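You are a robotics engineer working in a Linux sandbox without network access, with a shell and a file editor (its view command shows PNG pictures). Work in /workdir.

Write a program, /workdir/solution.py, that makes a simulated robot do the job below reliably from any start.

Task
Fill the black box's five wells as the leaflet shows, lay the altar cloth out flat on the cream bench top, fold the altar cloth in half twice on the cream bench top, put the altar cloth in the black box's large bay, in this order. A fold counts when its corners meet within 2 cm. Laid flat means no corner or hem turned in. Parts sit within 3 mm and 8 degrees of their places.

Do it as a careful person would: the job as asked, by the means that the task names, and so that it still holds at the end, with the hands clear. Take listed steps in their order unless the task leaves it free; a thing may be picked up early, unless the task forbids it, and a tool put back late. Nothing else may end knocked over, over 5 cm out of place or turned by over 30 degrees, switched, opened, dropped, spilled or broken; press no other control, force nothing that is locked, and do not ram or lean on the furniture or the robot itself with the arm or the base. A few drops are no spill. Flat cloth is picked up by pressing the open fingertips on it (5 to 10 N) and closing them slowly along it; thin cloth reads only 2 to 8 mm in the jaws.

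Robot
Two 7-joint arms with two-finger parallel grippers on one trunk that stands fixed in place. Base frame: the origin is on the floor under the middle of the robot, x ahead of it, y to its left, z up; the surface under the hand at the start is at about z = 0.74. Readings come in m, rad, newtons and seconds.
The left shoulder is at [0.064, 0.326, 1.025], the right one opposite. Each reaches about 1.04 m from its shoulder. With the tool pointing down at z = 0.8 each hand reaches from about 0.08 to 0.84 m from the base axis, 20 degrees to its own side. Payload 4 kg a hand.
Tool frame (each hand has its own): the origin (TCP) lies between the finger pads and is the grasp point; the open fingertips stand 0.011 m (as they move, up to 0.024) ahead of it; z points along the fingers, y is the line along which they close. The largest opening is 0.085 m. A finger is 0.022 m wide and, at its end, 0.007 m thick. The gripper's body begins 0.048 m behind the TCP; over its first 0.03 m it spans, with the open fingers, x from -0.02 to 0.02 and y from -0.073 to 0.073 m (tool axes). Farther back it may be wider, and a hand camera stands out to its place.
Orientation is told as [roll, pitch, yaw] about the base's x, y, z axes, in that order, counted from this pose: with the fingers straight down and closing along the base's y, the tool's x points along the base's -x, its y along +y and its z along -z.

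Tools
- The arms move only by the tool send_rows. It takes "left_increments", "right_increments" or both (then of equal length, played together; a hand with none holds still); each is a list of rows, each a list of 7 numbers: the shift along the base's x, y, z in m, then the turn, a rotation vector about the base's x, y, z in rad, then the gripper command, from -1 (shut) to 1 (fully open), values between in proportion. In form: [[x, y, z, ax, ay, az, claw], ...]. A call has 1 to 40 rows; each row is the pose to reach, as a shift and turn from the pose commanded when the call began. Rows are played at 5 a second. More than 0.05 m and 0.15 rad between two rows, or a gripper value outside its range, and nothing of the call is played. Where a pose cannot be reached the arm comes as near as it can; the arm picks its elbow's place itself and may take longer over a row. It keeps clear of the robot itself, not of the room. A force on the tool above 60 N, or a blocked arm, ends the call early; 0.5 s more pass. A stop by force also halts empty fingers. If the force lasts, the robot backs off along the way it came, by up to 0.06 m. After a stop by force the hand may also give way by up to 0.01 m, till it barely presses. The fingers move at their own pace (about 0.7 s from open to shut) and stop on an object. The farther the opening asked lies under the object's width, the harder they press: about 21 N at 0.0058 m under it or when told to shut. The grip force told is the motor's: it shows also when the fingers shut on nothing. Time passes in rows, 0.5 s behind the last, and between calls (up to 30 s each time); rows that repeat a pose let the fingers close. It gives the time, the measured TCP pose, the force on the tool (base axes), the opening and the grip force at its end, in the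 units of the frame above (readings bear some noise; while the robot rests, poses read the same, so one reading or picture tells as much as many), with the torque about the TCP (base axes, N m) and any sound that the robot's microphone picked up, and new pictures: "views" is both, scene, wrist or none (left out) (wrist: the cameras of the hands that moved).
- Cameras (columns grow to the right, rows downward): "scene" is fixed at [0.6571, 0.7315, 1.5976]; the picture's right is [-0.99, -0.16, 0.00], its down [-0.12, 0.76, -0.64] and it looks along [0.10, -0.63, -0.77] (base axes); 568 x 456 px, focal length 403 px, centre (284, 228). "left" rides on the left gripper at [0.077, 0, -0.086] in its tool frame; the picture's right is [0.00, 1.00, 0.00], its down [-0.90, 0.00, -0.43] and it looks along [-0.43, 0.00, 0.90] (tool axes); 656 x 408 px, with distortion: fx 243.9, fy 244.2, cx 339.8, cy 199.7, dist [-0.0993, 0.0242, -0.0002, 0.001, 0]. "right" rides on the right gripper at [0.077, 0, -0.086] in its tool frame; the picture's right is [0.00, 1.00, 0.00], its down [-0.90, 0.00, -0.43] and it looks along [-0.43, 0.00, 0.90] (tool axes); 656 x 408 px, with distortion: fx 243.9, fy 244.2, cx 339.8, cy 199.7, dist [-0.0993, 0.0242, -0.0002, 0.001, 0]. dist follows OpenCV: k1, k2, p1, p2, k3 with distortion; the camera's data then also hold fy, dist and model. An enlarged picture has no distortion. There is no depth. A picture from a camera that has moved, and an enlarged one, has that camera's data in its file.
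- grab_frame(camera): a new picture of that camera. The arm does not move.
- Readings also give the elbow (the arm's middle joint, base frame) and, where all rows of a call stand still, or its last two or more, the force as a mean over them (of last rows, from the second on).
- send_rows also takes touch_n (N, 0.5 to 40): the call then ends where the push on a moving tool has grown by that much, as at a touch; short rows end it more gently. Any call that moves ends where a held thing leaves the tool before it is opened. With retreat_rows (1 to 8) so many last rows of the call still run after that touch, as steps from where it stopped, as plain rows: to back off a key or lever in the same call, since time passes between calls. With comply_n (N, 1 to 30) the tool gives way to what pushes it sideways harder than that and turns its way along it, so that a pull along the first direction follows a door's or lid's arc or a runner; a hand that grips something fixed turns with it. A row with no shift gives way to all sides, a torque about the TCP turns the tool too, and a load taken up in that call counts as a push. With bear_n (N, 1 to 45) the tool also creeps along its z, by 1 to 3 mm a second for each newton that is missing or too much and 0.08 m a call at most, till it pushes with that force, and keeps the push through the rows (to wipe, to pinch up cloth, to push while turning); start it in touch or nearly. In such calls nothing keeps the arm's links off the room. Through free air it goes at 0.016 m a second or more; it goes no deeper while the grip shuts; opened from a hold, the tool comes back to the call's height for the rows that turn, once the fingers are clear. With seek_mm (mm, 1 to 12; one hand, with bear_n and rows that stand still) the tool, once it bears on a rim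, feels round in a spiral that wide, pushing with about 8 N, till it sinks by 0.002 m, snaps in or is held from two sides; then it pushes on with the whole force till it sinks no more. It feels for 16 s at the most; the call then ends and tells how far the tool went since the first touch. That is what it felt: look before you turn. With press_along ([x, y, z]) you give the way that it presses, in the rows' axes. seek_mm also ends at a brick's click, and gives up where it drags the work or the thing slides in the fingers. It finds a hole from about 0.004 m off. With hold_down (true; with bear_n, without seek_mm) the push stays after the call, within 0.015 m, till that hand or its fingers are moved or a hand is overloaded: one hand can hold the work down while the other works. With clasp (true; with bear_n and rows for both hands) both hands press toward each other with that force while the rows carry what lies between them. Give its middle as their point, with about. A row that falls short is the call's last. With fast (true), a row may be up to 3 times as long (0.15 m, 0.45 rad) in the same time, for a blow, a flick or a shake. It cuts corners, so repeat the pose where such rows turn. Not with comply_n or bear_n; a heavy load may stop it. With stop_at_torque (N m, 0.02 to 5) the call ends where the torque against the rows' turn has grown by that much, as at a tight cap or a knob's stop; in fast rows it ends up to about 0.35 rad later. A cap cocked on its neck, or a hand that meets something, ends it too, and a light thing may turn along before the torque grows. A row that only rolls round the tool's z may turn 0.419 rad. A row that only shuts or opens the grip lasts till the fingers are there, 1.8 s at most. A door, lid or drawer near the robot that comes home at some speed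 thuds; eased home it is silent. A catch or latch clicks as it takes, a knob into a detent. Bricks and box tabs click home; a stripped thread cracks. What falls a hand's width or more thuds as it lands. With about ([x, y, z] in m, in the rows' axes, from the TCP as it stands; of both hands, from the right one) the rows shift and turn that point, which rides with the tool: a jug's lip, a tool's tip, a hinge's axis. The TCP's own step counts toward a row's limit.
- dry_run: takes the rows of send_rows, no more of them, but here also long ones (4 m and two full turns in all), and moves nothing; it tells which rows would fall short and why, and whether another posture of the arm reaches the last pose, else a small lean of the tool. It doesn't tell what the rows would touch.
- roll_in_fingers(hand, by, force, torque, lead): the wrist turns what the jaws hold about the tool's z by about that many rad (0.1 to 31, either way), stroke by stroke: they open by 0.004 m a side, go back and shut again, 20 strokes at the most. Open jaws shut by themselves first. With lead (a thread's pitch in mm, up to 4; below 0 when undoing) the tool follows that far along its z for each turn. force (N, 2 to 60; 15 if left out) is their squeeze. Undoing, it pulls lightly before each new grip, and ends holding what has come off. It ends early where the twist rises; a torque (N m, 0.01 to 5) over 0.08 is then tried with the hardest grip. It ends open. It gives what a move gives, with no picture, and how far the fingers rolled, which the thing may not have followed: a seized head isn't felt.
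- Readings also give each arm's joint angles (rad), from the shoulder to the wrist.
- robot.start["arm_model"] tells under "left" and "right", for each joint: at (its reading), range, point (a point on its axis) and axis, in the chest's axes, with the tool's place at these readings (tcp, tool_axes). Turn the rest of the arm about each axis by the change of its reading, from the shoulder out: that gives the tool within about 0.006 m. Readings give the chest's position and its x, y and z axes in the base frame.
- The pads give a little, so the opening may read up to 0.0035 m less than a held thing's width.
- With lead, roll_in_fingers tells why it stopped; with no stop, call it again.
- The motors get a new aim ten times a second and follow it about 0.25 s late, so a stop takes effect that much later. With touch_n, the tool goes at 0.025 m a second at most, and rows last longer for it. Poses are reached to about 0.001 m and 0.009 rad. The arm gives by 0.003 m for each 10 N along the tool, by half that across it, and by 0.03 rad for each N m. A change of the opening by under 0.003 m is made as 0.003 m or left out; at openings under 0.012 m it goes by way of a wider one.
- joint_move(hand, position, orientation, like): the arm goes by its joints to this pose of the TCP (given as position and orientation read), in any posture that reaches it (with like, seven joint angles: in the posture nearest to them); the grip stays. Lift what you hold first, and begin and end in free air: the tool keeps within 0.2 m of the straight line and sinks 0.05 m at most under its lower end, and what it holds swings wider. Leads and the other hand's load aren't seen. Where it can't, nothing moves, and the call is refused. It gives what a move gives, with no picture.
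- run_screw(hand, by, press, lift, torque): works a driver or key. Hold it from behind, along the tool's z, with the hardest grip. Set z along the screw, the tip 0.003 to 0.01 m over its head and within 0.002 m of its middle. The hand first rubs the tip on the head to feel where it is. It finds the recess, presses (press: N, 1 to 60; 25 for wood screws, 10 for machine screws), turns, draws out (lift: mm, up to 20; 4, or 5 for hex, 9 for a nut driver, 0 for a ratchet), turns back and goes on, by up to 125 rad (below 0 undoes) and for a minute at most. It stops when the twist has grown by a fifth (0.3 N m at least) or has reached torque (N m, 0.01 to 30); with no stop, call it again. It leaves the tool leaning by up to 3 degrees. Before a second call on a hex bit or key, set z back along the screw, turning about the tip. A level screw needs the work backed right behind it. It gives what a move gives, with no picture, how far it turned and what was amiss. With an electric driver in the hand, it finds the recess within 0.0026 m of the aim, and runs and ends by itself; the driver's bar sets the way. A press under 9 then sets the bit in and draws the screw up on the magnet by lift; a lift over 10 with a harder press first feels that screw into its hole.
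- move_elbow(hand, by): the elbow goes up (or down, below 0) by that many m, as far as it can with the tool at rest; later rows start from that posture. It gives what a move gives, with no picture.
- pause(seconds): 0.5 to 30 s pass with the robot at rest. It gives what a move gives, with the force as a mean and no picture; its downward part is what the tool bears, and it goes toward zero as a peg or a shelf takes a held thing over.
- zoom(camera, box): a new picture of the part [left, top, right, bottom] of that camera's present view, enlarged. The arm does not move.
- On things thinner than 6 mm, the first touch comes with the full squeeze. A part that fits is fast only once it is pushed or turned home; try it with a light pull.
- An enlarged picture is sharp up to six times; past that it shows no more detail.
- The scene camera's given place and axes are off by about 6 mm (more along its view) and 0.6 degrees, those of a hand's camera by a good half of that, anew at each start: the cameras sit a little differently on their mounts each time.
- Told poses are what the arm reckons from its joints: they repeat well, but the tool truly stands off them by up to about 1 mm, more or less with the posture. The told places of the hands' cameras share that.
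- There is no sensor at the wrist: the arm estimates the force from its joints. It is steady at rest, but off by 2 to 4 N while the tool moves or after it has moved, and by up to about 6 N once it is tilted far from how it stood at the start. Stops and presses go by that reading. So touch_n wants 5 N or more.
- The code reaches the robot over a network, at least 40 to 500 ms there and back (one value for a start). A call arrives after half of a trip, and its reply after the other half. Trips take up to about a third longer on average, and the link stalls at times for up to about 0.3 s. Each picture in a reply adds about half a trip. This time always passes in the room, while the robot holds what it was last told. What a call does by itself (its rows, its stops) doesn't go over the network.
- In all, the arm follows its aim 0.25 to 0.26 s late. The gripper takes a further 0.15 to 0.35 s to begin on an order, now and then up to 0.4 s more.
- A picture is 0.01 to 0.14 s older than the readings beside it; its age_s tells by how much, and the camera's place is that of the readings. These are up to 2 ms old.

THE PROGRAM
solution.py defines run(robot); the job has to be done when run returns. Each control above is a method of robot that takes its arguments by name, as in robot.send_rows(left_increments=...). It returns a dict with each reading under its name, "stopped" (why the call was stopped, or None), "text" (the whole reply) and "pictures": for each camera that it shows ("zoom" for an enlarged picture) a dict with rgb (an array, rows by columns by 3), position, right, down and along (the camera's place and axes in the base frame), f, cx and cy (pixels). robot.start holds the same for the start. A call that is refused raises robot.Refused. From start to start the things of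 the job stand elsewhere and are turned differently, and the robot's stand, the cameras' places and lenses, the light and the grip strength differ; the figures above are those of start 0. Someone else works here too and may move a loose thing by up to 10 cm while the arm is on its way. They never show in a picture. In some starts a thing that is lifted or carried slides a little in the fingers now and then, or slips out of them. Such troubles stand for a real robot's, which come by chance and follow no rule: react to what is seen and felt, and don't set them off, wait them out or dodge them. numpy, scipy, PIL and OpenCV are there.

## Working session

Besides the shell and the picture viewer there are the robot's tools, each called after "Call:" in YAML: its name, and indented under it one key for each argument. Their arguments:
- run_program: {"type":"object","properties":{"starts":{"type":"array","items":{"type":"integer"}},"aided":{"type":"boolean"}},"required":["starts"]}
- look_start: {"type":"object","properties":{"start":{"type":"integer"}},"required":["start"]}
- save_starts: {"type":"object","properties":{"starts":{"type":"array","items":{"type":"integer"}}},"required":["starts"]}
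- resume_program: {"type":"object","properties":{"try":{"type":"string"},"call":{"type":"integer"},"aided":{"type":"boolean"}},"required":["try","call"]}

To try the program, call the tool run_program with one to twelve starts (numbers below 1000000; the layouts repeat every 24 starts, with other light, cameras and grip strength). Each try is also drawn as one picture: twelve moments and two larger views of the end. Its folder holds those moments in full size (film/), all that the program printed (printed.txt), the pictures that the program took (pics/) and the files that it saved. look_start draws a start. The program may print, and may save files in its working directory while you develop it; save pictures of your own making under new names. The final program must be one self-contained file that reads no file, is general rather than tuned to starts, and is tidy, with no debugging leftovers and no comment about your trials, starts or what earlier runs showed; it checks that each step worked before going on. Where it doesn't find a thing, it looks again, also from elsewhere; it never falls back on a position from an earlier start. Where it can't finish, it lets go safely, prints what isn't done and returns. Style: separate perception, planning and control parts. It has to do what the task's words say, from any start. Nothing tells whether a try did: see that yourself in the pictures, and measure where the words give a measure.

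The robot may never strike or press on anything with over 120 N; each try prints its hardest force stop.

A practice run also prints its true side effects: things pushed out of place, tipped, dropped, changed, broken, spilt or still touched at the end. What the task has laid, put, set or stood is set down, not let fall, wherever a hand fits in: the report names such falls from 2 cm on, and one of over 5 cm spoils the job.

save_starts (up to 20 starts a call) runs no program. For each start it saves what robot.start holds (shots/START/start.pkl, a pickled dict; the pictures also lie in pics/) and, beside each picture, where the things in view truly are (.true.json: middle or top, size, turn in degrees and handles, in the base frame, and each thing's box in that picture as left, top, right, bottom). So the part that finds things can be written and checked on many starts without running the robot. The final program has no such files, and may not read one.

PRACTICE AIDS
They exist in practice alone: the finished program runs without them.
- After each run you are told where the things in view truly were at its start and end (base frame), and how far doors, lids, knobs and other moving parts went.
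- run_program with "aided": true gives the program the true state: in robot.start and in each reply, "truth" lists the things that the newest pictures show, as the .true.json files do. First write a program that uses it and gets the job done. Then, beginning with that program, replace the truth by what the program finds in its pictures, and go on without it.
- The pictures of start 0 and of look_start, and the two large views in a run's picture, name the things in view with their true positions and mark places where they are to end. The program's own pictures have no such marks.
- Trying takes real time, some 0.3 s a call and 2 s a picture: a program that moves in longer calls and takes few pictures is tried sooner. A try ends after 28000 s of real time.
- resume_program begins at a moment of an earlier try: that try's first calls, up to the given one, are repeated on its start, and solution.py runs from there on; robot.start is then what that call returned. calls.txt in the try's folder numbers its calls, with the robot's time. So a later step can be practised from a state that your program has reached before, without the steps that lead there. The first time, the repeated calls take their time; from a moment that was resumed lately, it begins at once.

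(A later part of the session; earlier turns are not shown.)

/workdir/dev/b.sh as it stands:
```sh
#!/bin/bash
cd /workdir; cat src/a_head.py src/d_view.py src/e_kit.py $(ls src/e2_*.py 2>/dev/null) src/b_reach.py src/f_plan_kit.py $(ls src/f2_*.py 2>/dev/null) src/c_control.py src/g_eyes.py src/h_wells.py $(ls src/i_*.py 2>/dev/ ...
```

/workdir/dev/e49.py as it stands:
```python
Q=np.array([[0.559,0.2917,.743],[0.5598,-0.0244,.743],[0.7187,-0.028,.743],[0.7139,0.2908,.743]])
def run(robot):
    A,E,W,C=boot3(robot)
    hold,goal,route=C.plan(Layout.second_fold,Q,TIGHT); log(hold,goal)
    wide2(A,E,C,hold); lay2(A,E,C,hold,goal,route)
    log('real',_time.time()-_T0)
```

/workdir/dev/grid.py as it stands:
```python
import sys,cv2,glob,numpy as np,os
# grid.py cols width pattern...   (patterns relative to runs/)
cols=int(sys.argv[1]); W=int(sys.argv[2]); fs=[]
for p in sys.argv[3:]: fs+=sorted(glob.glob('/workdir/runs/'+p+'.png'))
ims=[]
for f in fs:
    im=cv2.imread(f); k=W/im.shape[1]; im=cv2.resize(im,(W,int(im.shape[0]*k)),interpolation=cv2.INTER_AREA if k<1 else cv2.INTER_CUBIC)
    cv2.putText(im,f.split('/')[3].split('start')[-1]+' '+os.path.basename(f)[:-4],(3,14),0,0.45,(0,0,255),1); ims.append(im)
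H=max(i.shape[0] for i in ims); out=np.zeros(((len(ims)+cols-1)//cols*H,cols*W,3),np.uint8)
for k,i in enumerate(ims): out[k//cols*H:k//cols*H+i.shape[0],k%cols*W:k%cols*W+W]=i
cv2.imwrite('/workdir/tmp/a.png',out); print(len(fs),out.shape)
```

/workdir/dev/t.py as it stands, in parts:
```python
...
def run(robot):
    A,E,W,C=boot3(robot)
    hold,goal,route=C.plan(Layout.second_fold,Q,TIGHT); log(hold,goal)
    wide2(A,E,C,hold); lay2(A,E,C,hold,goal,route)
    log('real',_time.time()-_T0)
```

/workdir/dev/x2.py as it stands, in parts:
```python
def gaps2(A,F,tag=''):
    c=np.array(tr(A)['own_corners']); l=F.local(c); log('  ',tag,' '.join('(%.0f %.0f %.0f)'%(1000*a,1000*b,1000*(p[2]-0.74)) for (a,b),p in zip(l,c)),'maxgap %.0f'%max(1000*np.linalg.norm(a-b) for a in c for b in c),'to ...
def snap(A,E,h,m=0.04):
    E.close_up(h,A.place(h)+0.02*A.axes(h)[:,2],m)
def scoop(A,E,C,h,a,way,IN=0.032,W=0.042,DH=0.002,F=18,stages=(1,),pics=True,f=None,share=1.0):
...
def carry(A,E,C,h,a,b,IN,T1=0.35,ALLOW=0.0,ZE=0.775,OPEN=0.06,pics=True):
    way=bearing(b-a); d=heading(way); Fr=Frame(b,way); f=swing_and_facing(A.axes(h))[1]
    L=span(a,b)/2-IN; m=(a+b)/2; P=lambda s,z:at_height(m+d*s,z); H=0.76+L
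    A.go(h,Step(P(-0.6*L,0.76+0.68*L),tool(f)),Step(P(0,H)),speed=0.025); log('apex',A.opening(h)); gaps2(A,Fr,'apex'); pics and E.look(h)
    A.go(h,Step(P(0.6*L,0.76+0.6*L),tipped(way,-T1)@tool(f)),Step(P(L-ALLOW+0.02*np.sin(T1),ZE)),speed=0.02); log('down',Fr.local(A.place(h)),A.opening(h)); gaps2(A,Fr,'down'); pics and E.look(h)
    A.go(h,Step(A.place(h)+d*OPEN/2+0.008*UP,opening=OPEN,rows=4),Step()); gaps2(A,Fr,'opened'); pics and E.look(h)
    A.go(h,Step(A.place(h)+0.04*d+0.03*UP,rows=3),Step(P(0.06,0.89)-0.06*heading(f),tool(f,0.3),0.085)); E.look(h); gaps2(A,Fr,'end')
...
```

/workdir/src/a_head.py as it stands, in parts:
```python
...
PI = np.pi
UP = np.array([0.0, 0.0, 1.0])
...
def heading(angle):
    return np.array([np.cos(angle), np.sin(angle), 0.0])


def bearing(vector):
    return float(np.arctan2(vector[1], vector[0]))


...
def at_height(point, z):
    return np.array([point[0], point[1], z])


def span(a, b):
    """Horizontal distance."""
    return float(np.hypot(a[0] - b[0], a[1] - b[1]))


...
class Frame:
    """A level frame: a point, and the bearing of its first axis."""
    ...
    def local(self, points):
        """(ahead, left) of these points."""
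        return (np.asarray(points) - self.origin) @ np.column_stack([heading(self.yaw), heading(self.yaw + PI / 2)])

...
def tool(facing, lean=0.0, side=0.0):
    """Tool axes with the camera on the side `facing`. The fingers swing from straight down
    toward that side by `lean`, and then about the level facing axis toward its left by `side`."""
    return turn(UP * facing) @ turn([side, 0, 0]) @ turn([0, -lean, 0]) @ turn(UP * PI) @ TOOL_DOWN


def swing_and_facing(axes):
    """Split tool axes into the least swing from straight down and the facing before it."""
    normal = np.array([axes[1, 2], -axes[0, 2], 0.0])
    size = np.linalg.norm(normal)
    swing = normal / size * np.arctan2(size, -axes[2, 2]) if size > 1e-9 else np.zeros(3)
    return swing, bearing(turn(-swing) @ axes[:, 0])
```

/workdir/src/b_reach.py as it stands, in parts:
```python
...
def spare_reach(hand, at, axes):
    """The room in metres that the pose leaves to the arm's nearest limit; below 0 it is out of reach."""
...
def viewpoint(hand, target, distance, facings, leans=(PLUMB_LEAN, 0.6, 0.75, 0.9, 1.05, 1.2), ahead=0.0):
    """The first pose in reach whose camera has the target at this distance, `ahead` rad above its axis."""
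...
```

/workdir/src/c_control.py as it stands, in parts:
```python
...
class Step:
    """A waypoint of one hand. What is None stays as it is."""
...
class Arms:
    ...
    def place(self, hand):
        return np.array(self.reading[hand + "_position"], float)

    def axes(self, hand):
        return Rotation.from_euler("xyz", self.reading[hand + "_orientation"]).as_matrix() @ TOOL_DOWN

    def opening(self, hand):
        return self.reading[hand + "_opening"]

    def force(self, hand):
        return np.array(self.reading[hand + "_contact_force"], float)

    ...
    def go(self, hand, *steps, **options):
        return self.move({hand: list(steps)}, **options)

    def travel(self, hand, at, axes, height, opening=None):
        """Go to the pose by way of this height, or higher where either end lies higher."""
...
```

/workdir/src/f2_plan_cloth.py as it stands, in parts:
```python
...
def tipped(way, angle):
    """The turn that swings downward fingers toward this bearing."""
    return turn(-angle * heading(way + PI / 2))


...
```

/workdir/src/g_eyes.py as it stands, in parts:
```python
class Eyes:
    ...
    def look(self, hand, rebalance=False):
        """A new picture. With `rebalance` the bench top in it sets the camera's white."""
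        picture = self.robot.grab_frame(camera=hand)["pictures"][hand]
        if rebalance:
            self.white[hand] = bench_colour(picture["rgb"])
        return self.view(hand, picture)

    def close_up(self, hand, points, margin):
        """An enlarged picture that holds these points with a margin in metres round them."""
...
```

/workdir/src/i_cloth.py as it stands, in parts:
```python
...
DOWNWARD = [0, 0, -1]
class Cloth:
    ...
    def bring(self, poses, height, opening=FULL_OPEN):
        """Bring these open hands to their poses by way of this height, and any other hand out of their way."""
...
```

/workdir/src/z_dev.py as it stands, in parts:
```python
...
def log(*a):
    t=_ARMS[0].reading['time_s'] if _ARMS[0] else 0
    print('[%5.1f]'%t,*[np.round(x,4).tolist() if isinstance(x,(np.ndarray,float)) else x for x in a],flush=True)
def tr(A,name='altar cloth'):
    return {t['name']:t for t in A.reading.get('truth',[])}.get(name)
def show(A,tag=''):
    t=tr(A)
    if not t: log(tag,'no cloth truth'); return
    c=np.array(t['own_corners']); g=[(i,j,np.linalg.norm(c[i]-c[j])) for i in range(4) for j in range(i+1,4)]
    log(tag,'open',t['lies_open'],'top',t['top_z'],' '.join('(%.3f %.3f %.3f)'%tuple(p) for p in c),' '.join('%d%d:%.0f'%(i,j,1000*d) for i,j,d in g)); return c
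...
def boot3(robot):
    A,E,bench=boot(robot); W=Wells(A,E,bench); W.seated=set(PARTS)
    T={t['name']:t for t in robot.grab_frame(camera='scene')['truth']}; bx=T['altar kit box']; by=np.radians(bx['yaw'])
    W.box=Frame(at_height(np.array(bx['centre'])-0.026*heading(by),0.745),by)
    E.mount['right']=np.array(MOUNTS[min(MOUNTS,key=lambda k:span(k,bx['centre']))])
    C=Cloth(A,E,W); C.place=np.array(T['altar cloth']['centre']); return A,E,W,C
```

View /workdir/tmp/a.png

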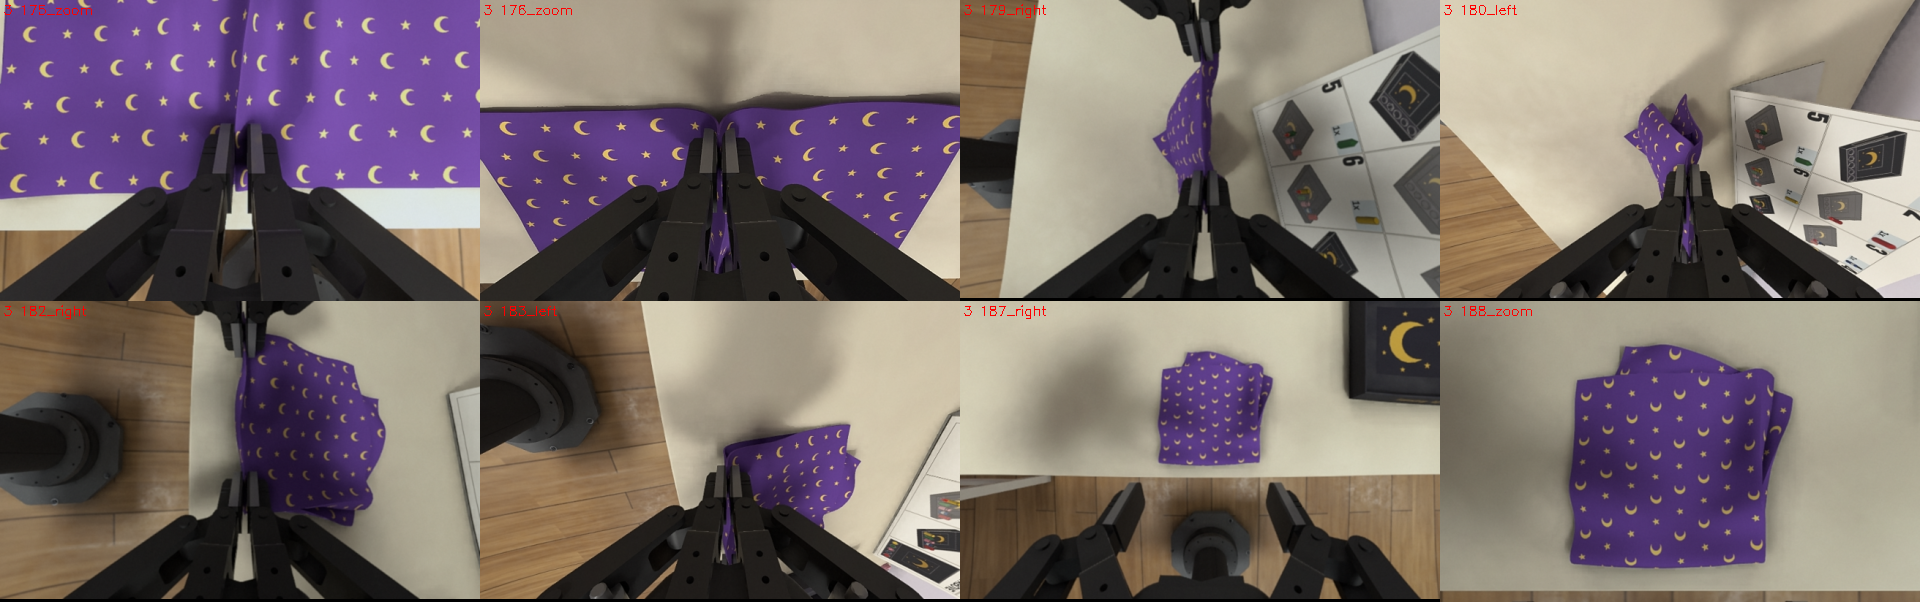

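```bash
cd /workdir; sed -i 's/wide2(A,E,C,hold);/wide2(A,E,C,hold,W=0.075,end=0.02,rise=0.01);/' dev/e49.py; cat dev/x2.py dev/e49.py > dev/t.py; dev/b.sh t
```

```text
(no output)
```

Call:
resume_program:
  try: "049_start3"
  call: 131
  aided: true

```text
start 3: the program ran to its end; ended at 272 s after 21 calls; force stops 0; side effects: none; picture: runs/057_start3/film.png
truly, at the start (base frame, m): altar kit box middle [0.769, -0.378, 0.757], turned -93.0 degrees; votive candle middle [0.592, -0.322, 0.769], turned -90.0 degrees; moon oil bottle middle [0.654, -0.118, 0.779], turned -130.0 degrees; rose salt jar middle [0.582, -0.438, 0.771], turned -107.0 degrees; jade point middle [0.616, -0.261, 0.776], turned -88.0 degrees; incense tube middle [0.617, -0.381, 0.772], turned -115.0 degrees; altar cloth middle [0.727, 0.349, 0.761], its own corners [[0.628, 0.423, 0.742], [0.646, 0.276, 0.741], [0.698, 0.228, 0.741], [0.849, 0.38, 0.741]], 33% lying open; cream bench top top [0.9, 0.05, 0.74], turned -180.0 degrees; black box's large bay top [0.77, -0.352, 0.744], turned 177.0 degrees
truly, at the end (base frame, m): altar kit box middle [0.769, -0.377, 0.757], turned -93.0 degrees; votive candle middle [0.844, -0.486, 0.781], turned -90.0 degrees; moon oil bottle middle [0.802, -0.483, 0.791], turned -128.0 degrees; rose salt jar middle [0.761, -0.481, 0.783], turned -107.0 degrees; jade point middle [0.721, -0.479, 0.788], turned -63.0 degrees; incense tube middle [0.681, -0.477, 0.784], turned -115.0 degrees; altar cloth middle [0.63, -0.001, 0.746], its own corners [[0.737, 0.036, 0.741], [0.696, 0.081, 0.747], [0.696, 0.081, 0.749], [0.693, 0.068, 0.741]], 28% lying open; cream bench top top [0.9, 0.05, 0.74], turned -180.0 degrees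; black box's large bay top [0.771, -0.351, 0.744], turned 177.0 degrees
[238.1] Hold(pinches={'right': Pinch(point=array([0.57735513, 0.13039221, 0.743     ]), facing=-0.014339361280590435, lean=np.float64(0.5)), 'left': Pinch(point=array([0.69625904, 0.12868709, 0.743     ]), facing=-0.014339361280590879, lean=np.float64(-0.08))}, line=Frame(origin=array([0.63780698, 0.12952531, 0.743     ]), yaw=-1.5851356880754868)) Frame(origin=array([5.80000000e-01, 5.55111512e-16, 7.40000000e-01]), yaw=np.float64(0.0))
[251.7]    gathered (-141 71 1) (124 80 6) (127 79 8) (-130 78 1) maxgap 268 top 0.761
[253.5] closed {'right': [0.0005, -0.0001, 0.0068, 0.0035, np.float64(1.2)], 'left': [-0.0002, -0.0001, 0.005, 0.0051, np.float64(3.0)]}
[253.5]    closed (-147 49 3) (116 80 6) (118 80 8) (-128 58 2) maxgap 267 top 0.764
[255.3] eased [0.0035, 0.0051]
[255.3]  open 0.41 top 0.774 (0.689 0.277 0.743) (0.716 0.014 0.746) (0.715 0.012 0.748) (0.698 0.254 0.741) 01:264 02:266 03:25 12:3 13:241 23:243
[260.6] [0.0031, 0.0043]
[260.6]    hang (208 36 1) (244 78 42) (256 77 46) (212 46 21) maxgap 78 top 0.914
[264.2]    laid (156 34 1) (116 80 6) (116 80 8) (112 67 1) maxgap 61 top 0.777
[267.1] released open 0.28 top 0.776 (0.737 0.035 0.741) (0.696 0.081 0.747) (0.696 0.081 0.749) (0.693 0.068 0.741) 01:62 02:62 03:55 12:2 13:15 23:16
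[267.1]    end (157 35 1) (116 81 7) (116 81 9) (113 68 1) maxgap 62 top 0.776
[271.1] survey [0.635, -0.0005, 0.7482] area 0.2561 sure 1.0
[271.1]  open 0.28 top 0.776 (0.737 0.036 0.741) (0.696 0.081 0.747) (0.696 0.081 0.749) (0.693 0.068 0.741) 01:61 02:61 03:54 12:2 13:15 23:16
[271.1] neat? [0.1502, 0.1437, 0.1791, 0.0946] 0.0706 [[0.552, 0.0779], [0.5527, -0.0723], [0.695, -0.0922], [0.6466, 0.0803]]
[271.1] real 195.2828
```

```bash
cd /workdir; python3 dev/grid.py 4 480 '057_start3/pics/1[789]*[tm]'
```

```text
8 (602, 1920, 3)
```

View /workdir/tmp/a.png

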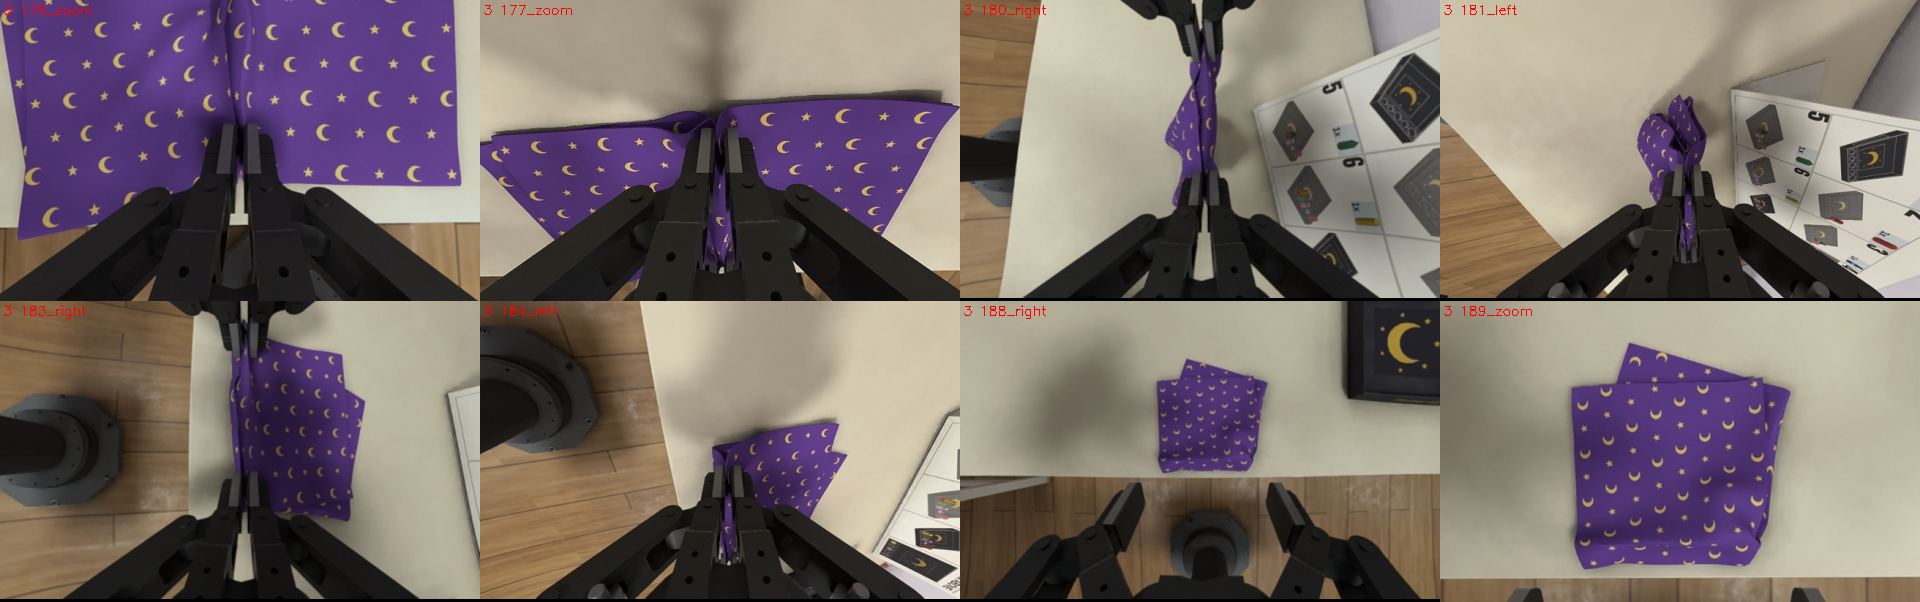

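```bash
cd /workdir; cat > dev/e47.py <<'EOF'
Q=np.array([[0.559,0.2917,.743],[0.5598,-0.0244,.743],[0.7187,-0.028,.743],[0.7139,0.2908,.743]])
def run(robot):
    A,E,W,C=boot3(robot); h='left'
    b,a=(Q[1]+Q[2])/2,(Q[3]+Q[0])/2
    Fr=scoop(A,E,C,h,a,bearing(b-a),IN=0.058,W=0.068,F=11,stages=(1,),pics=False)
    if A.opening(h)>0.0027: carry(A,E,C,h,a,b,0.058,pics=False); E.close_up(h,np.array([0.64,0.05,0.75]),0.1)
    A.go(h,Step(np.array([0.72,0.05,0.81]),tool(0,-0.15))); E.close_up(h,np.array([0.715,0.05,0.75]),0.08)
    log('real',_time.time()-_T0)
EOF
cat dev/x2.py dev/e47.py > dev/t.py; dev/b.sh t
```

```text
(no output)
```

Call:
resume_program:
  try: "049_start3"
  call: 131
  aided: true

```text
start 3: the program ran to its end; ended at 261 s after 17 calls; force stops 0; side effects: none; picture: runs/058_start3/film.png
truly, at the start (base frame, m): altar kit box middle [0.769, -0.378, 0.757], turned -93.0 degrees; votive candle middle [0.592, -0.322, 0.769], turned -90.0 degrees; moon oil bottle middle [0.654, -0.118, 0.779], turned -130.0 degrees; rose salt jar middle [0.582, -0.438, 0.771], turned -107.0 degrees; jade point middle [0.616, -0.261, 0.776], turned -88.0 degrees; incense tube middle [0.617, -0.381, 0.772], turned -115.0 degrees; altar cloth middle [0.727, 0.349, 0.761], its own corners [[0.628, 0.423, 0.742], [0.646, 0.276, 0.741], [0.698, 0.228, 0.741], [0.849, 0.38, 0.741]], 33% lying open; cream bench top top [0.9, 0.05, 0.74], turned -180.0 degrees; black box's large bay top [0.77, -0.352, 0.744], turned 177.0 degrees
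truly, at the end (base frame, m): altar kit box middle [0.769, -0.377, 0.757], turned -93.0 degrees; votive candle middle [0.844, -0.486, 0.781], turned -90.0 degrees; moon oil bottle middle [0.802, -0.483, 0.791], turned -128.0 degrees; rose salt jar middle [0.761, -0.481, 0.783], turned -107.0 degrees; jade point middle [0.721, -0.479, 0.788], turned -63.0 degrees; incense tube middle [0.681, -0.477, 0.784], turned -115.0 degrees; altar cloth middle [0.641, 0.049, 0.744], its own corners [[0.708, -0.016, 0.751], [0.714, -0.027, 0.747], [0.714, -0.03, 0.749], [0.713, -0.022, 0.75]], 27% lying open; cream bench top top [0.9, 0.05, 0.74], turned -180.0 degrees; black box's large bay top [0.771, -0.351, 0.744], turned 177.0 degrees; leaflet middle [1.053, -0.12, 0.873], turned -78.0 degrees
[246.7] bear 0.7569 [-2.0, -2.1, 10.2] [0.42, -0.01, -0.07]
[249.8] closing 1 [0.0495, 0.002] 0.7651 0.0086 [-0.1, 5.0, 9.4] [0.45, 0.04, 0.01]
[249.8]    closed (15 51 1) (314 74 6) (317 74 9) (15 61 8) maxgap 303 top 0.773
[251.1] up 0.0086
[251.1]    up (21 43 12) (318 76 6) (321 75 9) (18 52 20) maxgap 304 top 0.787
[253.0] apex 0.0086
[253.0]    apex (-197 48 97) (0 75 6) (3 75 9) (-198 56 104) maxgap 223 top 0.866
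[255.4] down [-0.051, -0.0006] 0.0082
[255.4]    down (-84 61 25) (1 75 6) (4 75 9) (-83 66 33) maxgap 91 top 0.782
[257.1]    opened (-10 69 11) (1 75 7) (4 75 9) (-4 74 10) maxgap 15 top 0.759
[258.1] stop None ['left hand out of reach, approached as far as the arm can: row 1 (row 1: joint 4 at its end (1 is at the shoulder); short by 0.007 m and 0.0 rad)']
[258.1]    end (-10 69 11) (1 75 7) (4 75 9) (-4 74 10) maxgap 15 top 0.759
[260.3] stop None ['left hand out of reach, approached as far as the arm can: row 2 (row 2: joint 4 at its end (1 is at the shoulder); short by 0.036 m and 0.122 rad)']
[260.3] real 93.3784
```

```bash
cd /workdir; python3 dev/grid.py 2 800 '058_start3/pics/1[789]*zoom'
```

```text
2 (502, 1600, 3)
```

View /workdir/tmp/a.png

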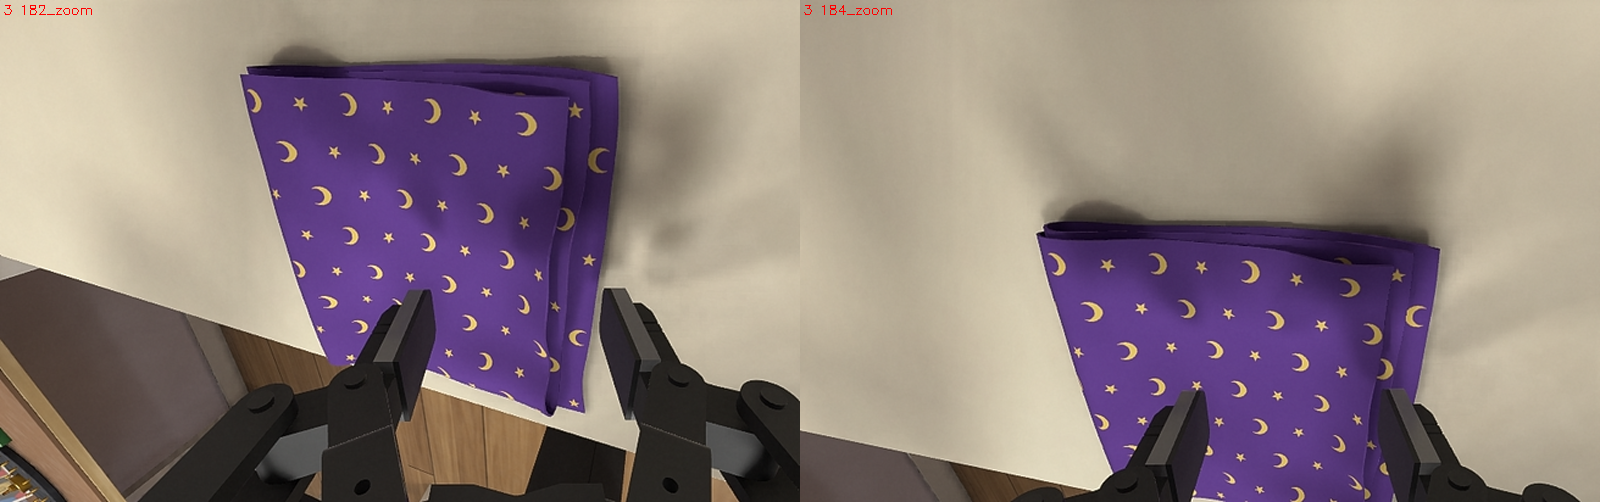

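```bash
cd /workdir; cat >> dev/x2.py <<'EOF'
def carry2(A,E,C,h,a,b,IN,T1=0.35,FWD=0.008,OUT=0.004,ZE=0.775,OPEN=0.05,EXTRA=0.015,pics=True):
    way=bearing(b-a); d=heading(way); Fr=Frame(b,way); f=swing_and_facing(A.axes(h))[1]
    L=span(a,b)/2-IN; m=(a+b)/2; P=lambda s,z:at_height(m+d*s,z)+heading(0)*OUT*(s>0); H=0.76+L+EXTRA
    A.go(h,Step(P(-0.6*L,0.76+0.68*L),tool(f)),Step(P(EXTRA*0.5,H)),speed=0.025); log('apex',A.opening(h)); gaps2(A,Fr,'apex'); pics and E.look(h)
    A.go(h,Step(P(0.6*L,0.76+0.65*L),tipped(way,-T1)@tool(f)),Step(P(L+FWD+0.02*np.sin(T1),ZE)),speed=0.02); log('down',Fr.local(A.place(h)),A.opening(h)); gaps2(A,Fr,'down'); pics and E.look(h)
    A.go(h,Step(A.place(h)+d*OPEN/2+0.008*UP,opening=OPEN,rows=4),Step(A.place(h)+0.05*d+0.04*UP,rows=3),Step(P(0.07,0.89)-0.08*heading(f),tool(f,0.4),0.085)); E.close_up(h,P(0.08,0.75),0.1); gaps2(A,Fr,'end')
EOF
cat > dev/e47.py <<'EOF'
Q=np.array([[0.559,0.2917,.743],[0.5598,-0.0244,.743],[0.7187,-0.028,.743],[0.7139,0.2908,.743]])
def run(robot):
    A,E,W,C=boot3(robot); h='left'
    a,b=(Q[1]+Q[2])/2,(Q[3]+Q[0])/2
    Fr=scoop(A,E,C,h,a,bearing(b-a),IN=0.058,W=0.068,F=11,stages=(1,),pics=False)
    if A.opening(h)>0.0027: carry2(A,E,C,h,a,b,0.058)
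    log('real',_time.time()-_T0)
EOF
cat dev/x2.py dev/e47.py > dev/t.py; dev/b.sh t
```

```text
(no output)
```

Call:
resume_program:
  try: "049_start3"
  call: 131
  aided: true

```text
start 3: the program ran to its end; ended at 260 s after 15 calls; force stops 0; side effects: none; picture: runs/059_start3/film.png
truly, at the start (base frame, m): altar kit box middle [0.769, -0.378, 0.757], turned -93.0 degrees; votive candle middle [0.592, -0.322, 0.769], turned -90.0 degrees; moon oil bottle middle [0.654, -0.118, 0.779], turned -130.0 degrees; rose salt jar middle [0.582, -0.438, 0.771], turned -107.0 degrees; jade point middle [0.616, -0.261, 0.776], turned -88.0 degrees; incense tube middle [0.617, -0.381, 0.772], turned -115.0 degrees; altar cloth middle [0.727, 0.349, 0.761], its own corners [[0.628, 0.423, 0.742], [0.646, 0.276, 0.741], [0.698, 0.228, 0.741], [0.849, 0.38, 0.741]], 33% lying open; cream bench top top [0.9, 0.05, 0.74], turned -180.0 degrees; black box's large bay top [0.77, -0.352, 0.744], turned 177.0 degrees
truly, at the end (base frame, m): altar kit box middle [0.769, -0.377, 0.757], turned -93.0 degrees; votive candle middle [0.844, -0.486, 0.781], turned -90.0 degrees; moon oil bottle middle [0.802, -0.483, 0.791], turned -128.0 degrees; rose salt jar middle [0.761, -0.481, 0.783], turned -107.0 degrees; jade point middle [0.721, -0.479, 0.788], turned -63.0 degrees; incense tube middle [0.681, -0.477, 0.784], turned -115.0 degrees; altar cloth middle [0.64, 0.226, 0.747], its own corners [[0.711, 0.297, 0.741], [0.715, 0.282, 0.748], [0.716, 0.305, 0.743], [0.715, 0.293, 0.742]], 28% lying open; cream bench top top [0.9, 0.05, 0.74], turned -180.0 degrees; black box's large bay top [0.771, -0.351, 0.744], turned 177.0 degrees
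[247.0] bear 0.7573 [-2.1, -0.6, 11.9] [0.48, 0.05, -0.13]
[250.6] closing 1 [0.0508, -0.0007] 0.7643 0.0031 [-0.3, -6.4, 9.8] [0.44, 0.07, 0.1]
[250.6]    closed (314 -72 1) (18 -56 11) (16 -56 11) (310 -76 1) maxgap 298 top 0.775
[251.8] up 0.0031
[251.8]    up (318 -72 1) (23 -56 29) (20 -56 29) (314 -77 1) maxgap 300 top 0.792
[253.9] apex 0.0031
[253.9]    apex (0 -72 1) (-177 -67 119) (-169 -75 119) (-4 -77 1) maxgap 213 top 0.886
[256.4] down [-0.0436, -0.0045] 0.0031
[256.4]    down (1 -73 1) (-77 -66 31) (-64 -78 27) (-3 -78 1) maxgap 84 top 0.791
[260.0]    end (5 -75 1) (-10 -78 8) (13 -80 3) (1 -79 2) maxgap 24 top 0.776
[260.0] real 78.9219
```

```bash
cd /workdir; python3 dev/grid.py 3 600 '059_start3/pics/1[789]*[tm]'
```

```text
3 (376, 1800, 3)
```

View /workdir/tmp/a.png

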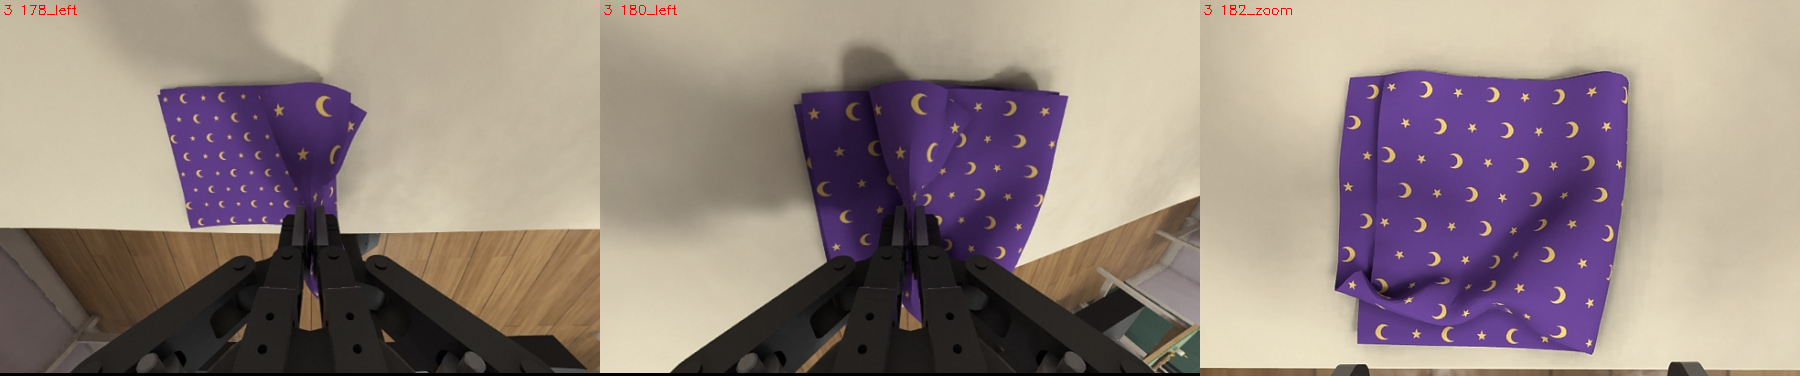

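```bash
cd /workdir; cat > dev/e47.py <<'EOF'
Q=np.array([[0.559,0.2917,.743],[0.5598,-0.0244,.743],[0.7187,-0.028,.743],[0.7139,0.2908,.743]])
IN=0.068
def run(robot):
    A,E,W,C=boot3(robot); h='left'
    a,b=(Q[1]+Q[2])/2,(Q[3]+Q[0])/2
    Fr=scoop(A,E,C,h,a,bearing(b-a),IN=IN,W=IN+0.01,F=11,stages=(1,),pics=False); snap(A,E,h,0.09)
    if A.opening(h)>0.0027: carry2(A,E,C,h,a,b,IN,EXTRA=0.005,OUT=0.002,FWD=0.006)
    log('real',_time.time()-_T0)
EOF
cat dev/x2.py dev/e47.py > dev/t.py; dev/b.sh t
```

```text
(no output)
```

Call:
resume_program:
  try: "049_start3"
  call: 131
  aided: true

```text
start 3: the program ran to its end; ended at 260 s after 16 calls; force stops 0; side effects: none; picture: runs/060_start3/film.png
truly, at the start (base frame, m): altar kit box middle [0.769, -0.378, 0.757], turned -93.0 degrees; votive candle middle [0.592, -0.322, 0.769], turned -90.0 degrees; moon oil bottle middle [0.654, -0.118, 0.779], turned -130.0 degrees; rose salt jar middle [0.582, -0.438, 0.771], turned -107.0 degrees; jade point middle [0.616, -0.261, 0.776], turned -88.0 degrees; incense tube middle [0.617, -0.381, 0.772], turned -115.0 degrees; altar cloth middle [0.727, 0.349, 0.761], its own corners [[0.628, 0.423, 0.742], [0.646, 0.276, 0.741], [0.698, 0.228, 0.741], [0.849, 0.38, 0.741]], 33% lying open; cream bench top top [0.9, 0.05, 0.74], turned -180.0 degrees; black box's large bay top [0.77, -0.352, 0.744], turned 177.0 degrees
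truly, at the end (base frame, m): altar kit box middle [0.769, -0.377, 0.757], turned -93.0 degrees; votive candle middle [0.844, -0.486, 0.781], turned -90.0 degrees; moon oil bottle middle [0.802, -0.483, 0.791], turned -128.0 degrees; rose salt jar middle [0.761, -0.481, 0.783], turned -107.0 degrees; jade point middle [0.721, -0.479, 0.788], turned -63.0 degrees; incense tube middle [0.681, -0.477, 0.784], turned -115.0 degrees; altar cloth middle [0.645, 0.187, 0.748], its own corners [[0.709, 0.289, 0.741], [0.728, 0.08, 0.76], [0.707, 0.217, 0.746], [0.714, 0.285, 0.741]], 32% lying open; cream bench top top [0.9, 0.05, 0.74], turned -180.0 degrees; black box's large bay top [0.771, -0.351, 0.744], turned 177.0 degrees
[246.3] bear 0.7539 [-1.3, -1.3, 9.9] [0.4, 0.09, -0.02]
[250.1] closing 1 [0.0582, -0.0002] 0.7653 0.0125 [0.3, -5.6, 11.6] [0.08, 0.2, -0.01]
[250.1]    closed (314 -72 1) (18 -51 5) (12 -49 2) (309 -76 1) maxgap 303 top 0.765
[251.4] up 0.0125
[251.4]    up (315 -73 1) (24 -43 1) (23 -40 1) (310 -77 1) maxgap 294 top 0.78
[253.6] apex 0.0121
[253.6]    apex (-3 -73 1) (-295 -36 1) (-199 -40 74) (-8 -77 1) maxgap 294 top 0.854
[256.1] down [-0.0547, -0.0023] 0.0121
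[256.1]    down (-3 -73 1) (-224 -76 38) (-96 -62 17) (-7 -77 1) maxgap 224 top 0.79
[259.7]    end (-3 -73 1) (-212 -90 20) (-75 -70 6) (-7 -77 1) maxgap 211 top 0.789
[259.7] real 94.442
```

```bash
cd /workdir; sed -i 's/^IN=.*/IN=0.048/' dev/e47.py; cat dev/x2.py dev/e47.py > dev/t.py; dev/b.sh t
```

```text
(no output)
```

Call:
resume_program:
  try: "049_start3"
  call: 131
  aided: true

```text
start 3: the program ran to its end; ended at 260 s after 16 calls; force stops 0; side effects: none; picture: runs/061_start3/film.png
truly, at the start (base frame, m): altar kit box middle [0.769, -0.378, 0.757], turned -93.0 degrees; votive candle middle [0.592, -0.322, 0.769], turned -90.0 degrees; moon oil bottle middle [0.654, -0.118, 0.779], turned -130.0 degrees; rose salt jar middle [0.582, -0.438, 0.771], turned -107.0 degrees; jade point middle [0.616, -0.261, 0.776], turned -88.0 degrees; incense tube middle [0.617, -0.381, 0.772], turned -115.0 degrees; altar cloth middle [0.727, 0.349, 0.761], its own corners [[0.628, 0.423, 0.742], [0.646, 0.276, 0.741], [0.698, 0.228, 0.741], [0.849, 0.38, 0.741]], 33% lying open; cream bench top top [0.9, 0.05, 0.74], turned -180.0 degrees; black box's large bay top [0.77, -0.352, 0.744], turned 177.0 degrees
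truly, at the end (base frame, m): altar kit box middle [0.769, -0.377, 0.757], turned -93.0 degrees; votive candle middle [0.844, -0.486, 0.781], turned -90.0 degrees; moon oil bottle middle [0.802, -0.483, 0.791], turned -128.0 degrees; rose salt jar middle [0.761, -0.481, 0.783], turned -107.0 degrees; jade point middle [0.721, -0.479, 0.788], turned -63.0 degrees; incense tube middle [0.681, -0.477, 0.784], turned -115.0 degrees; altar cloth middle [0.634, 0.216, 0.747], its own corners [[0.709, 0.286, 0.741], [0.701, 0.214, 0.746], [0.712, 0.291, 0.743], [0.713, 0.28, 0.742]], 26% lying open; cream bench top top [0.9, 0.05, 0.74], turned -180.0 degrees; black box's large bay top [0.771, -0.351, 0.744], turned 177.0 degrees
[247.0] bear 0.7597 [-4.1, 0.7, 10.3] [0.21, -0.07, -0.06]
[249.7] closing 1 [0.0399, -0.001] 0.7648 0.0059 [-0.1, -3.7, 11.9] [0.11, 0.16, -0.13]
[249.7]    closed (313 -71 1) (5 -51 1) (5 -55 1) (308 -74 1) maxgap 308 top 0.77
[251.4] up 0.0031
[251.4]    up (311 -70 1) (14 -54 5) (15 -56 5) (305 -75 1) maxgap 297 top 0.786
[253.8] apex 0.0031
[253.8]    apex (-8 -71 1) (-180 -65 91) (-192 -64 110) (-14 -75 1) maxgap 214 top 0.883
[256.6] down [-0.0363, -0.0028] 0.0031
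[256.6]    down (-7 -72 1) (-84 -51 6) (-36 -77 19) (-13 -76 1) maxgap 80 top 0.787
[260.1]    end (-6 -73 1) (-78 -64 6) (-1 -76 3) (-12 -76 2) maxgap 78 top 0.774
[260.1] real 110.9472
```

```bash
cd /workdir; python3 dev/grid.py 4 480 '06[01]_start3/pics/1[789]*[tm]'
```

```text
8 (602, 1920, 3)
```

View /workdir/tmp/a.png

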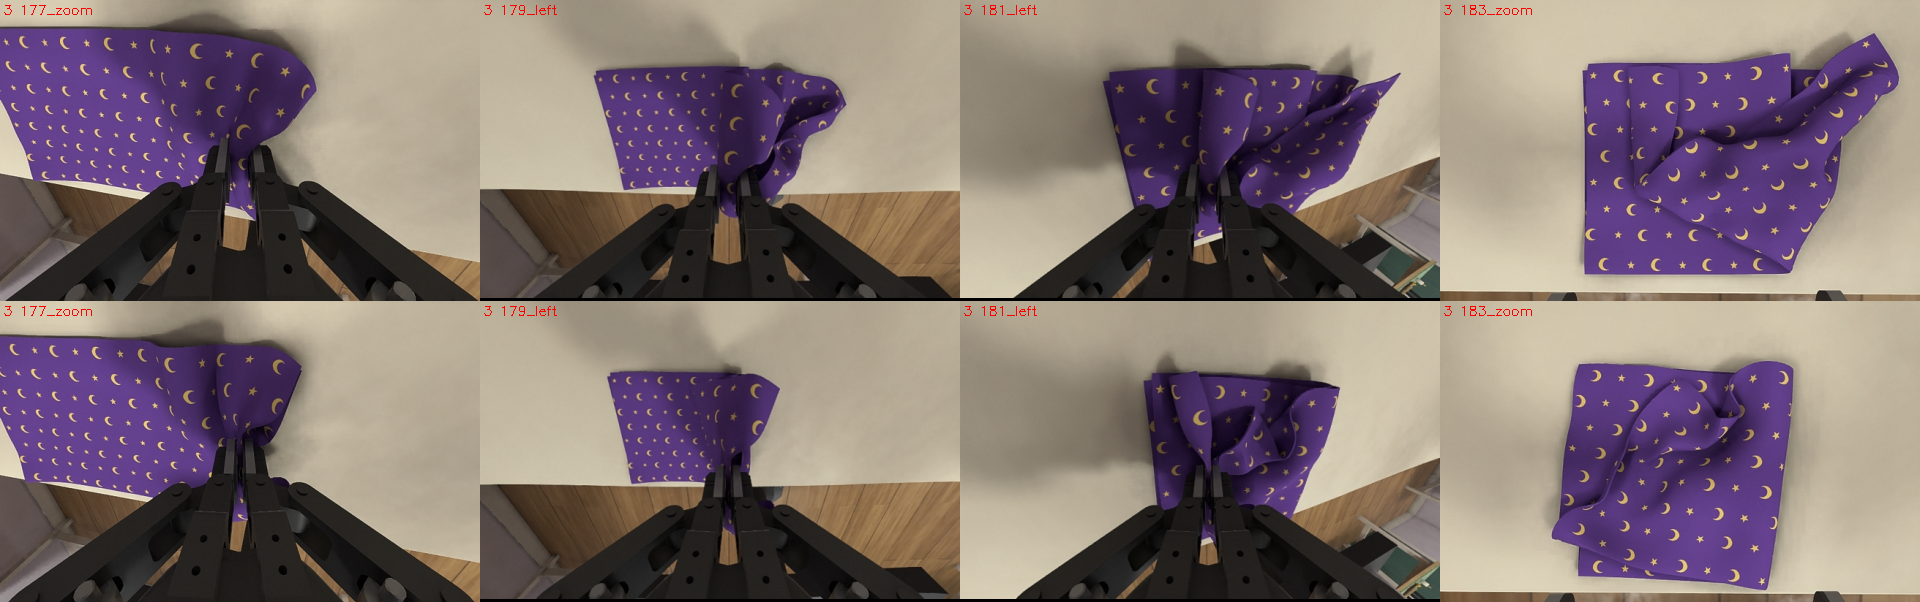

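```bash
cd /workdir; cat >> dev/x2.py <<'EOF'
def slide(A,E,C,h,pts,W=0.07,F=6):
    (p,f),rest=pts[0],pts[1:]
    C.bring({h:(at_height(p,0.80),tool(f))},0.83,W); A.go(h,Step(at_height(p,0.772))); A.go(h,Step(at_height(p,0.745)),touch_n=5); z=A.place(h)[2]
    A.go(h,Step(rows=2),*[Step(at_height(q,z),tool(g)) for q,g in rest],Step(),speed=0.02,spin=0.1,bear_n=F,press_along=DOWNWARD); log('slid',A.place(h),A.force(h))
    A.go(h,Step(A.place(h)+0.05*UP,rows=2))
def faces(A,E,C,h,edge,way,TH=1.0,W=0.055,DEEP=0.026,GAP=0.004,pics=True,side=1):
    """edge: point on the bench edge; way: inward"""
    d=heading(way); ax=tipped(way,TH)@tool(way+side*PI/2); z=ax[:,2]; n=np.cross(z,heading(way+PI/2)); n=n*np.sign(n[2])
    tcp=lambda tip,w: tip+n*w/2-z*(0.024-0.013*(w/0.085)**2)
    tip=at_height(edge-GAP*d,0.742)
    log('reach',spare_reach(h,tcp(tip-DEEP*UP-0.04*d,W),ax))
    A.travel(h,tcp(tip-0.04*d+0.03*UP,W),ax,0.84,W); pics and E.look(h)
    A.go(h,Step(tcp(tip-0.04*d-DEEP*UP,W)),Step(tcp(tip-DEEP*UP,W),rows=2),Step()); log('under',A.force(h)); pics and snap(A,E,h,0.07)
    A.go(h,Step(tcp(tip,W),rows=3),Step()); log('raised',A.force(h)); pics and snap(A,E,h,0.07)
    A.go(h,Step(tcp(tip+0.003*UP,0.0),opening=0.0,rows=5),Step(rows=2)); log('shut',A.opening(h),A.force(h)); pics and snap(A,E,h,0.07)
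def over(A,E,C,h,a,b,flap,T1=0.25,ZE=0.775,FWD=0.0,OPEN=0.04,side=1,pics=True):
    way=bearing(b-a); d=heading(way); Fr=Frame(b,way); L=span(a,b)/2-flap; m=(a+b)/2
    def P(s,z,t):
        ax=tipped(way,t)@tool(way+side*PI/2); return at_height(m+d*s,z)-0.024*ax[:,2],ax
    A.go(h,Step(*P(-0.6*L,0.745+0.65*L,0.7)),Step(*P(0,0.745+L,0.3)),speed=0.025); log('apex',A.opening(h)); gaps2(A,Fr,'apex'); pics and E.look(h)
    A.go(h,Step(*P(0.6*L,0.745+0.62*L,T1)),Step(*P(L+FWD,ZE-0.02,T1)),speed=0.02); log('down',Fr.local(A.place(h)),A.opening(h)); gaps2(A,Fr,'down'); pics and E.look(h)
    A.go(h,Step(A.place(h)+d*OPEN/2+0.008*UP,opening=OPEN,rows=4),Step(A.place(h)+0.03*d+0.05*UP,rows=3)); gaps2(A,Fr,'opened')
    A.travel(h,*viewpoint(h,at_height(m+d*0.08,0.75),0.3,(0.0,),ahead=0.1),0.85,0.085); E.close_up(h,at_height(m+d*0.08,0.75),0.11); gaps2(A,Fr,'end')
EOF
cat > dev/e51.py <<'EOF'
Q=np.array([[0.559,0.2917,.743],[0.5598,-0.0244,.743],[0.7187,-0.028,.743],[0.7139,0.2908,.743]])
TURN=-1
def run(robot):
    A,E,W,C=boot3(robot); h='left'; m=Q.mean(0); log(C.bench); Y=0.12; OV=0.03
    slide(A,E,C,h,[(m,-TURN*PI/4),(np.array([0.715,0.15,0]),-TURN*PI/6),(np.array([0.715,0.14,0]),TURN*PI/4),(np.array([0.54+0.158-OV,Y,0]),TURN*PI/4)]); show(A)
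    c=np.array(tr(A)['own_corners']); near=c[np.argsort(c[:,0])[:2]].mean(0); far=c[np.argsort(c[:,0])[2:]].mean(0); way=bearing(far-near); off=-TURN*0.076*heading(way+PI/2)
    a,b=near-off,far-off; log('ends',a,b)
    A.travel(h,*viewpoint(h,m,0.4,(0.0,),ahead=0.2),0.85,0.085); E.look(h)
    flap=0.54-a[0]-0.004
    faces(A,E,C,h,a+heading(way)*(0.54-a[0]),way,side=-1); gaps2(A,Frame(b,way),'held')
    if A.opening(h)>0.001: over(A,E,C,h,a,b,flap,side=-1)
    log('real',_time.time()-_T0)
EOF
cat dev/x2.py dev/e51.py > dev/t.py; dev/b.sh t
```

```text
(no output)
```

Call:
resume_program:
  try: "049_start3"
  call: 131
  aided: true

```text
start 3: the program ran to its end; ended at 266 s after 18 calls; force stops 0; side effects: none; picture: runs/062_start3/film.png
truly, at the start (base frame, m): altar kit box middle [0.769, -0.378, 0.757], turned -93.0 degrees; votive candle middle [0.592, -0.322, 0.769], turned -90.0 degrees; moon oil bottle middle [0.654, -0.118, 0.779], turned -130.0 degrees; rose salt jar middle [0.582, -0.438, 0.771], turned -107.0 degrees; jade point middle [0.616, -0.261, 0.776], turned -88.0 degrees; incense tube middle [0.617, -0.381, 0.772], turned -115.0 degrees; altar cloth middle [0.727, 0.349, 0.761], its own corners [[0.628, 0.423, 0.742], [0.646, 0.276, 0.741], [0.698, 0.228, 0.741], [0.849, 0.38, 0.741]], 33% lying open; cream bench top top [0.9, 0.05, 0.74], turned -180.0 degrees; black box's large bay top [0.77, -0.352, 0.744], turned 177.0 degrees
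truly, at the end (base frame, m): altar kit box middle [0.769, -0.377, 0.757], turned -93.0 degrees; votive candle middle [0.844, -0.486, 0.781], turned -90.0 degrees; moon oil bottle middle [0.802, -0.483, 0.791], turned -128.0 degrees; rose salt jar middle [0.761, -0.481, 0.783], turned -107.0 degrees; jade point middle [0.721, -0.479, 0.788], turned -63.0 degrees; incense tube middle [0.681, -0.477, 0.784], turned -115.0 degrees; altar cloth middle [0.668, 0.122, 0.741], its own corners [[0.83, 0.06, 0.741], [0.519, 0.046, 0.731], [0.515, 0.044, 0.731], [0.827, 0.054, 0.741]], 50% lying open; cream bench top top [0.9, 0.05, 0.74], turned -180.0 degrees; black box's large bay top [0.771, -0.351, 0.744], turned 177.0 degrees
[238.1] Frame(origin=array([0.54, 0.  , 0.  ]), yaw=np.float64(0.0))
[250.7] slid [0.668, 0.1217, 0.7585] [0.3, 0.9, 5.1]
[252.3]  open 0.5 top 0.756 (0.830 0.060 0.741) (0.519 0.046 0.731) (0.515 0.044 0.731) (0.827 0.054 0.741) 01:311 02:316 03:7 12:4 13:308 23:312
[252.3] ends [0.5199, -0.0309, 0.731] [0.8314, -0.0189, 0.741]
[254.8] reach 0.1551
[261.7] under [-0.4, -1.0, 1.9]
[263.4] raised [-1.4, -2.2, 3.9]
[265.8] shut 0.0 [-1.3, 0.1, 3.5]
[265.8]    held (2 79 1) (-310 77 -9) (-314 75 -9) (-2 73 1) maxgap 316 top 0.756
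[265.8] real 77.3211
```

```bash
cd /workdir; python3 dev/grid.py 4 480 '062_start3/pics/1[789]*[tm]'
```

```text
5 (602, 1920, 3)
```

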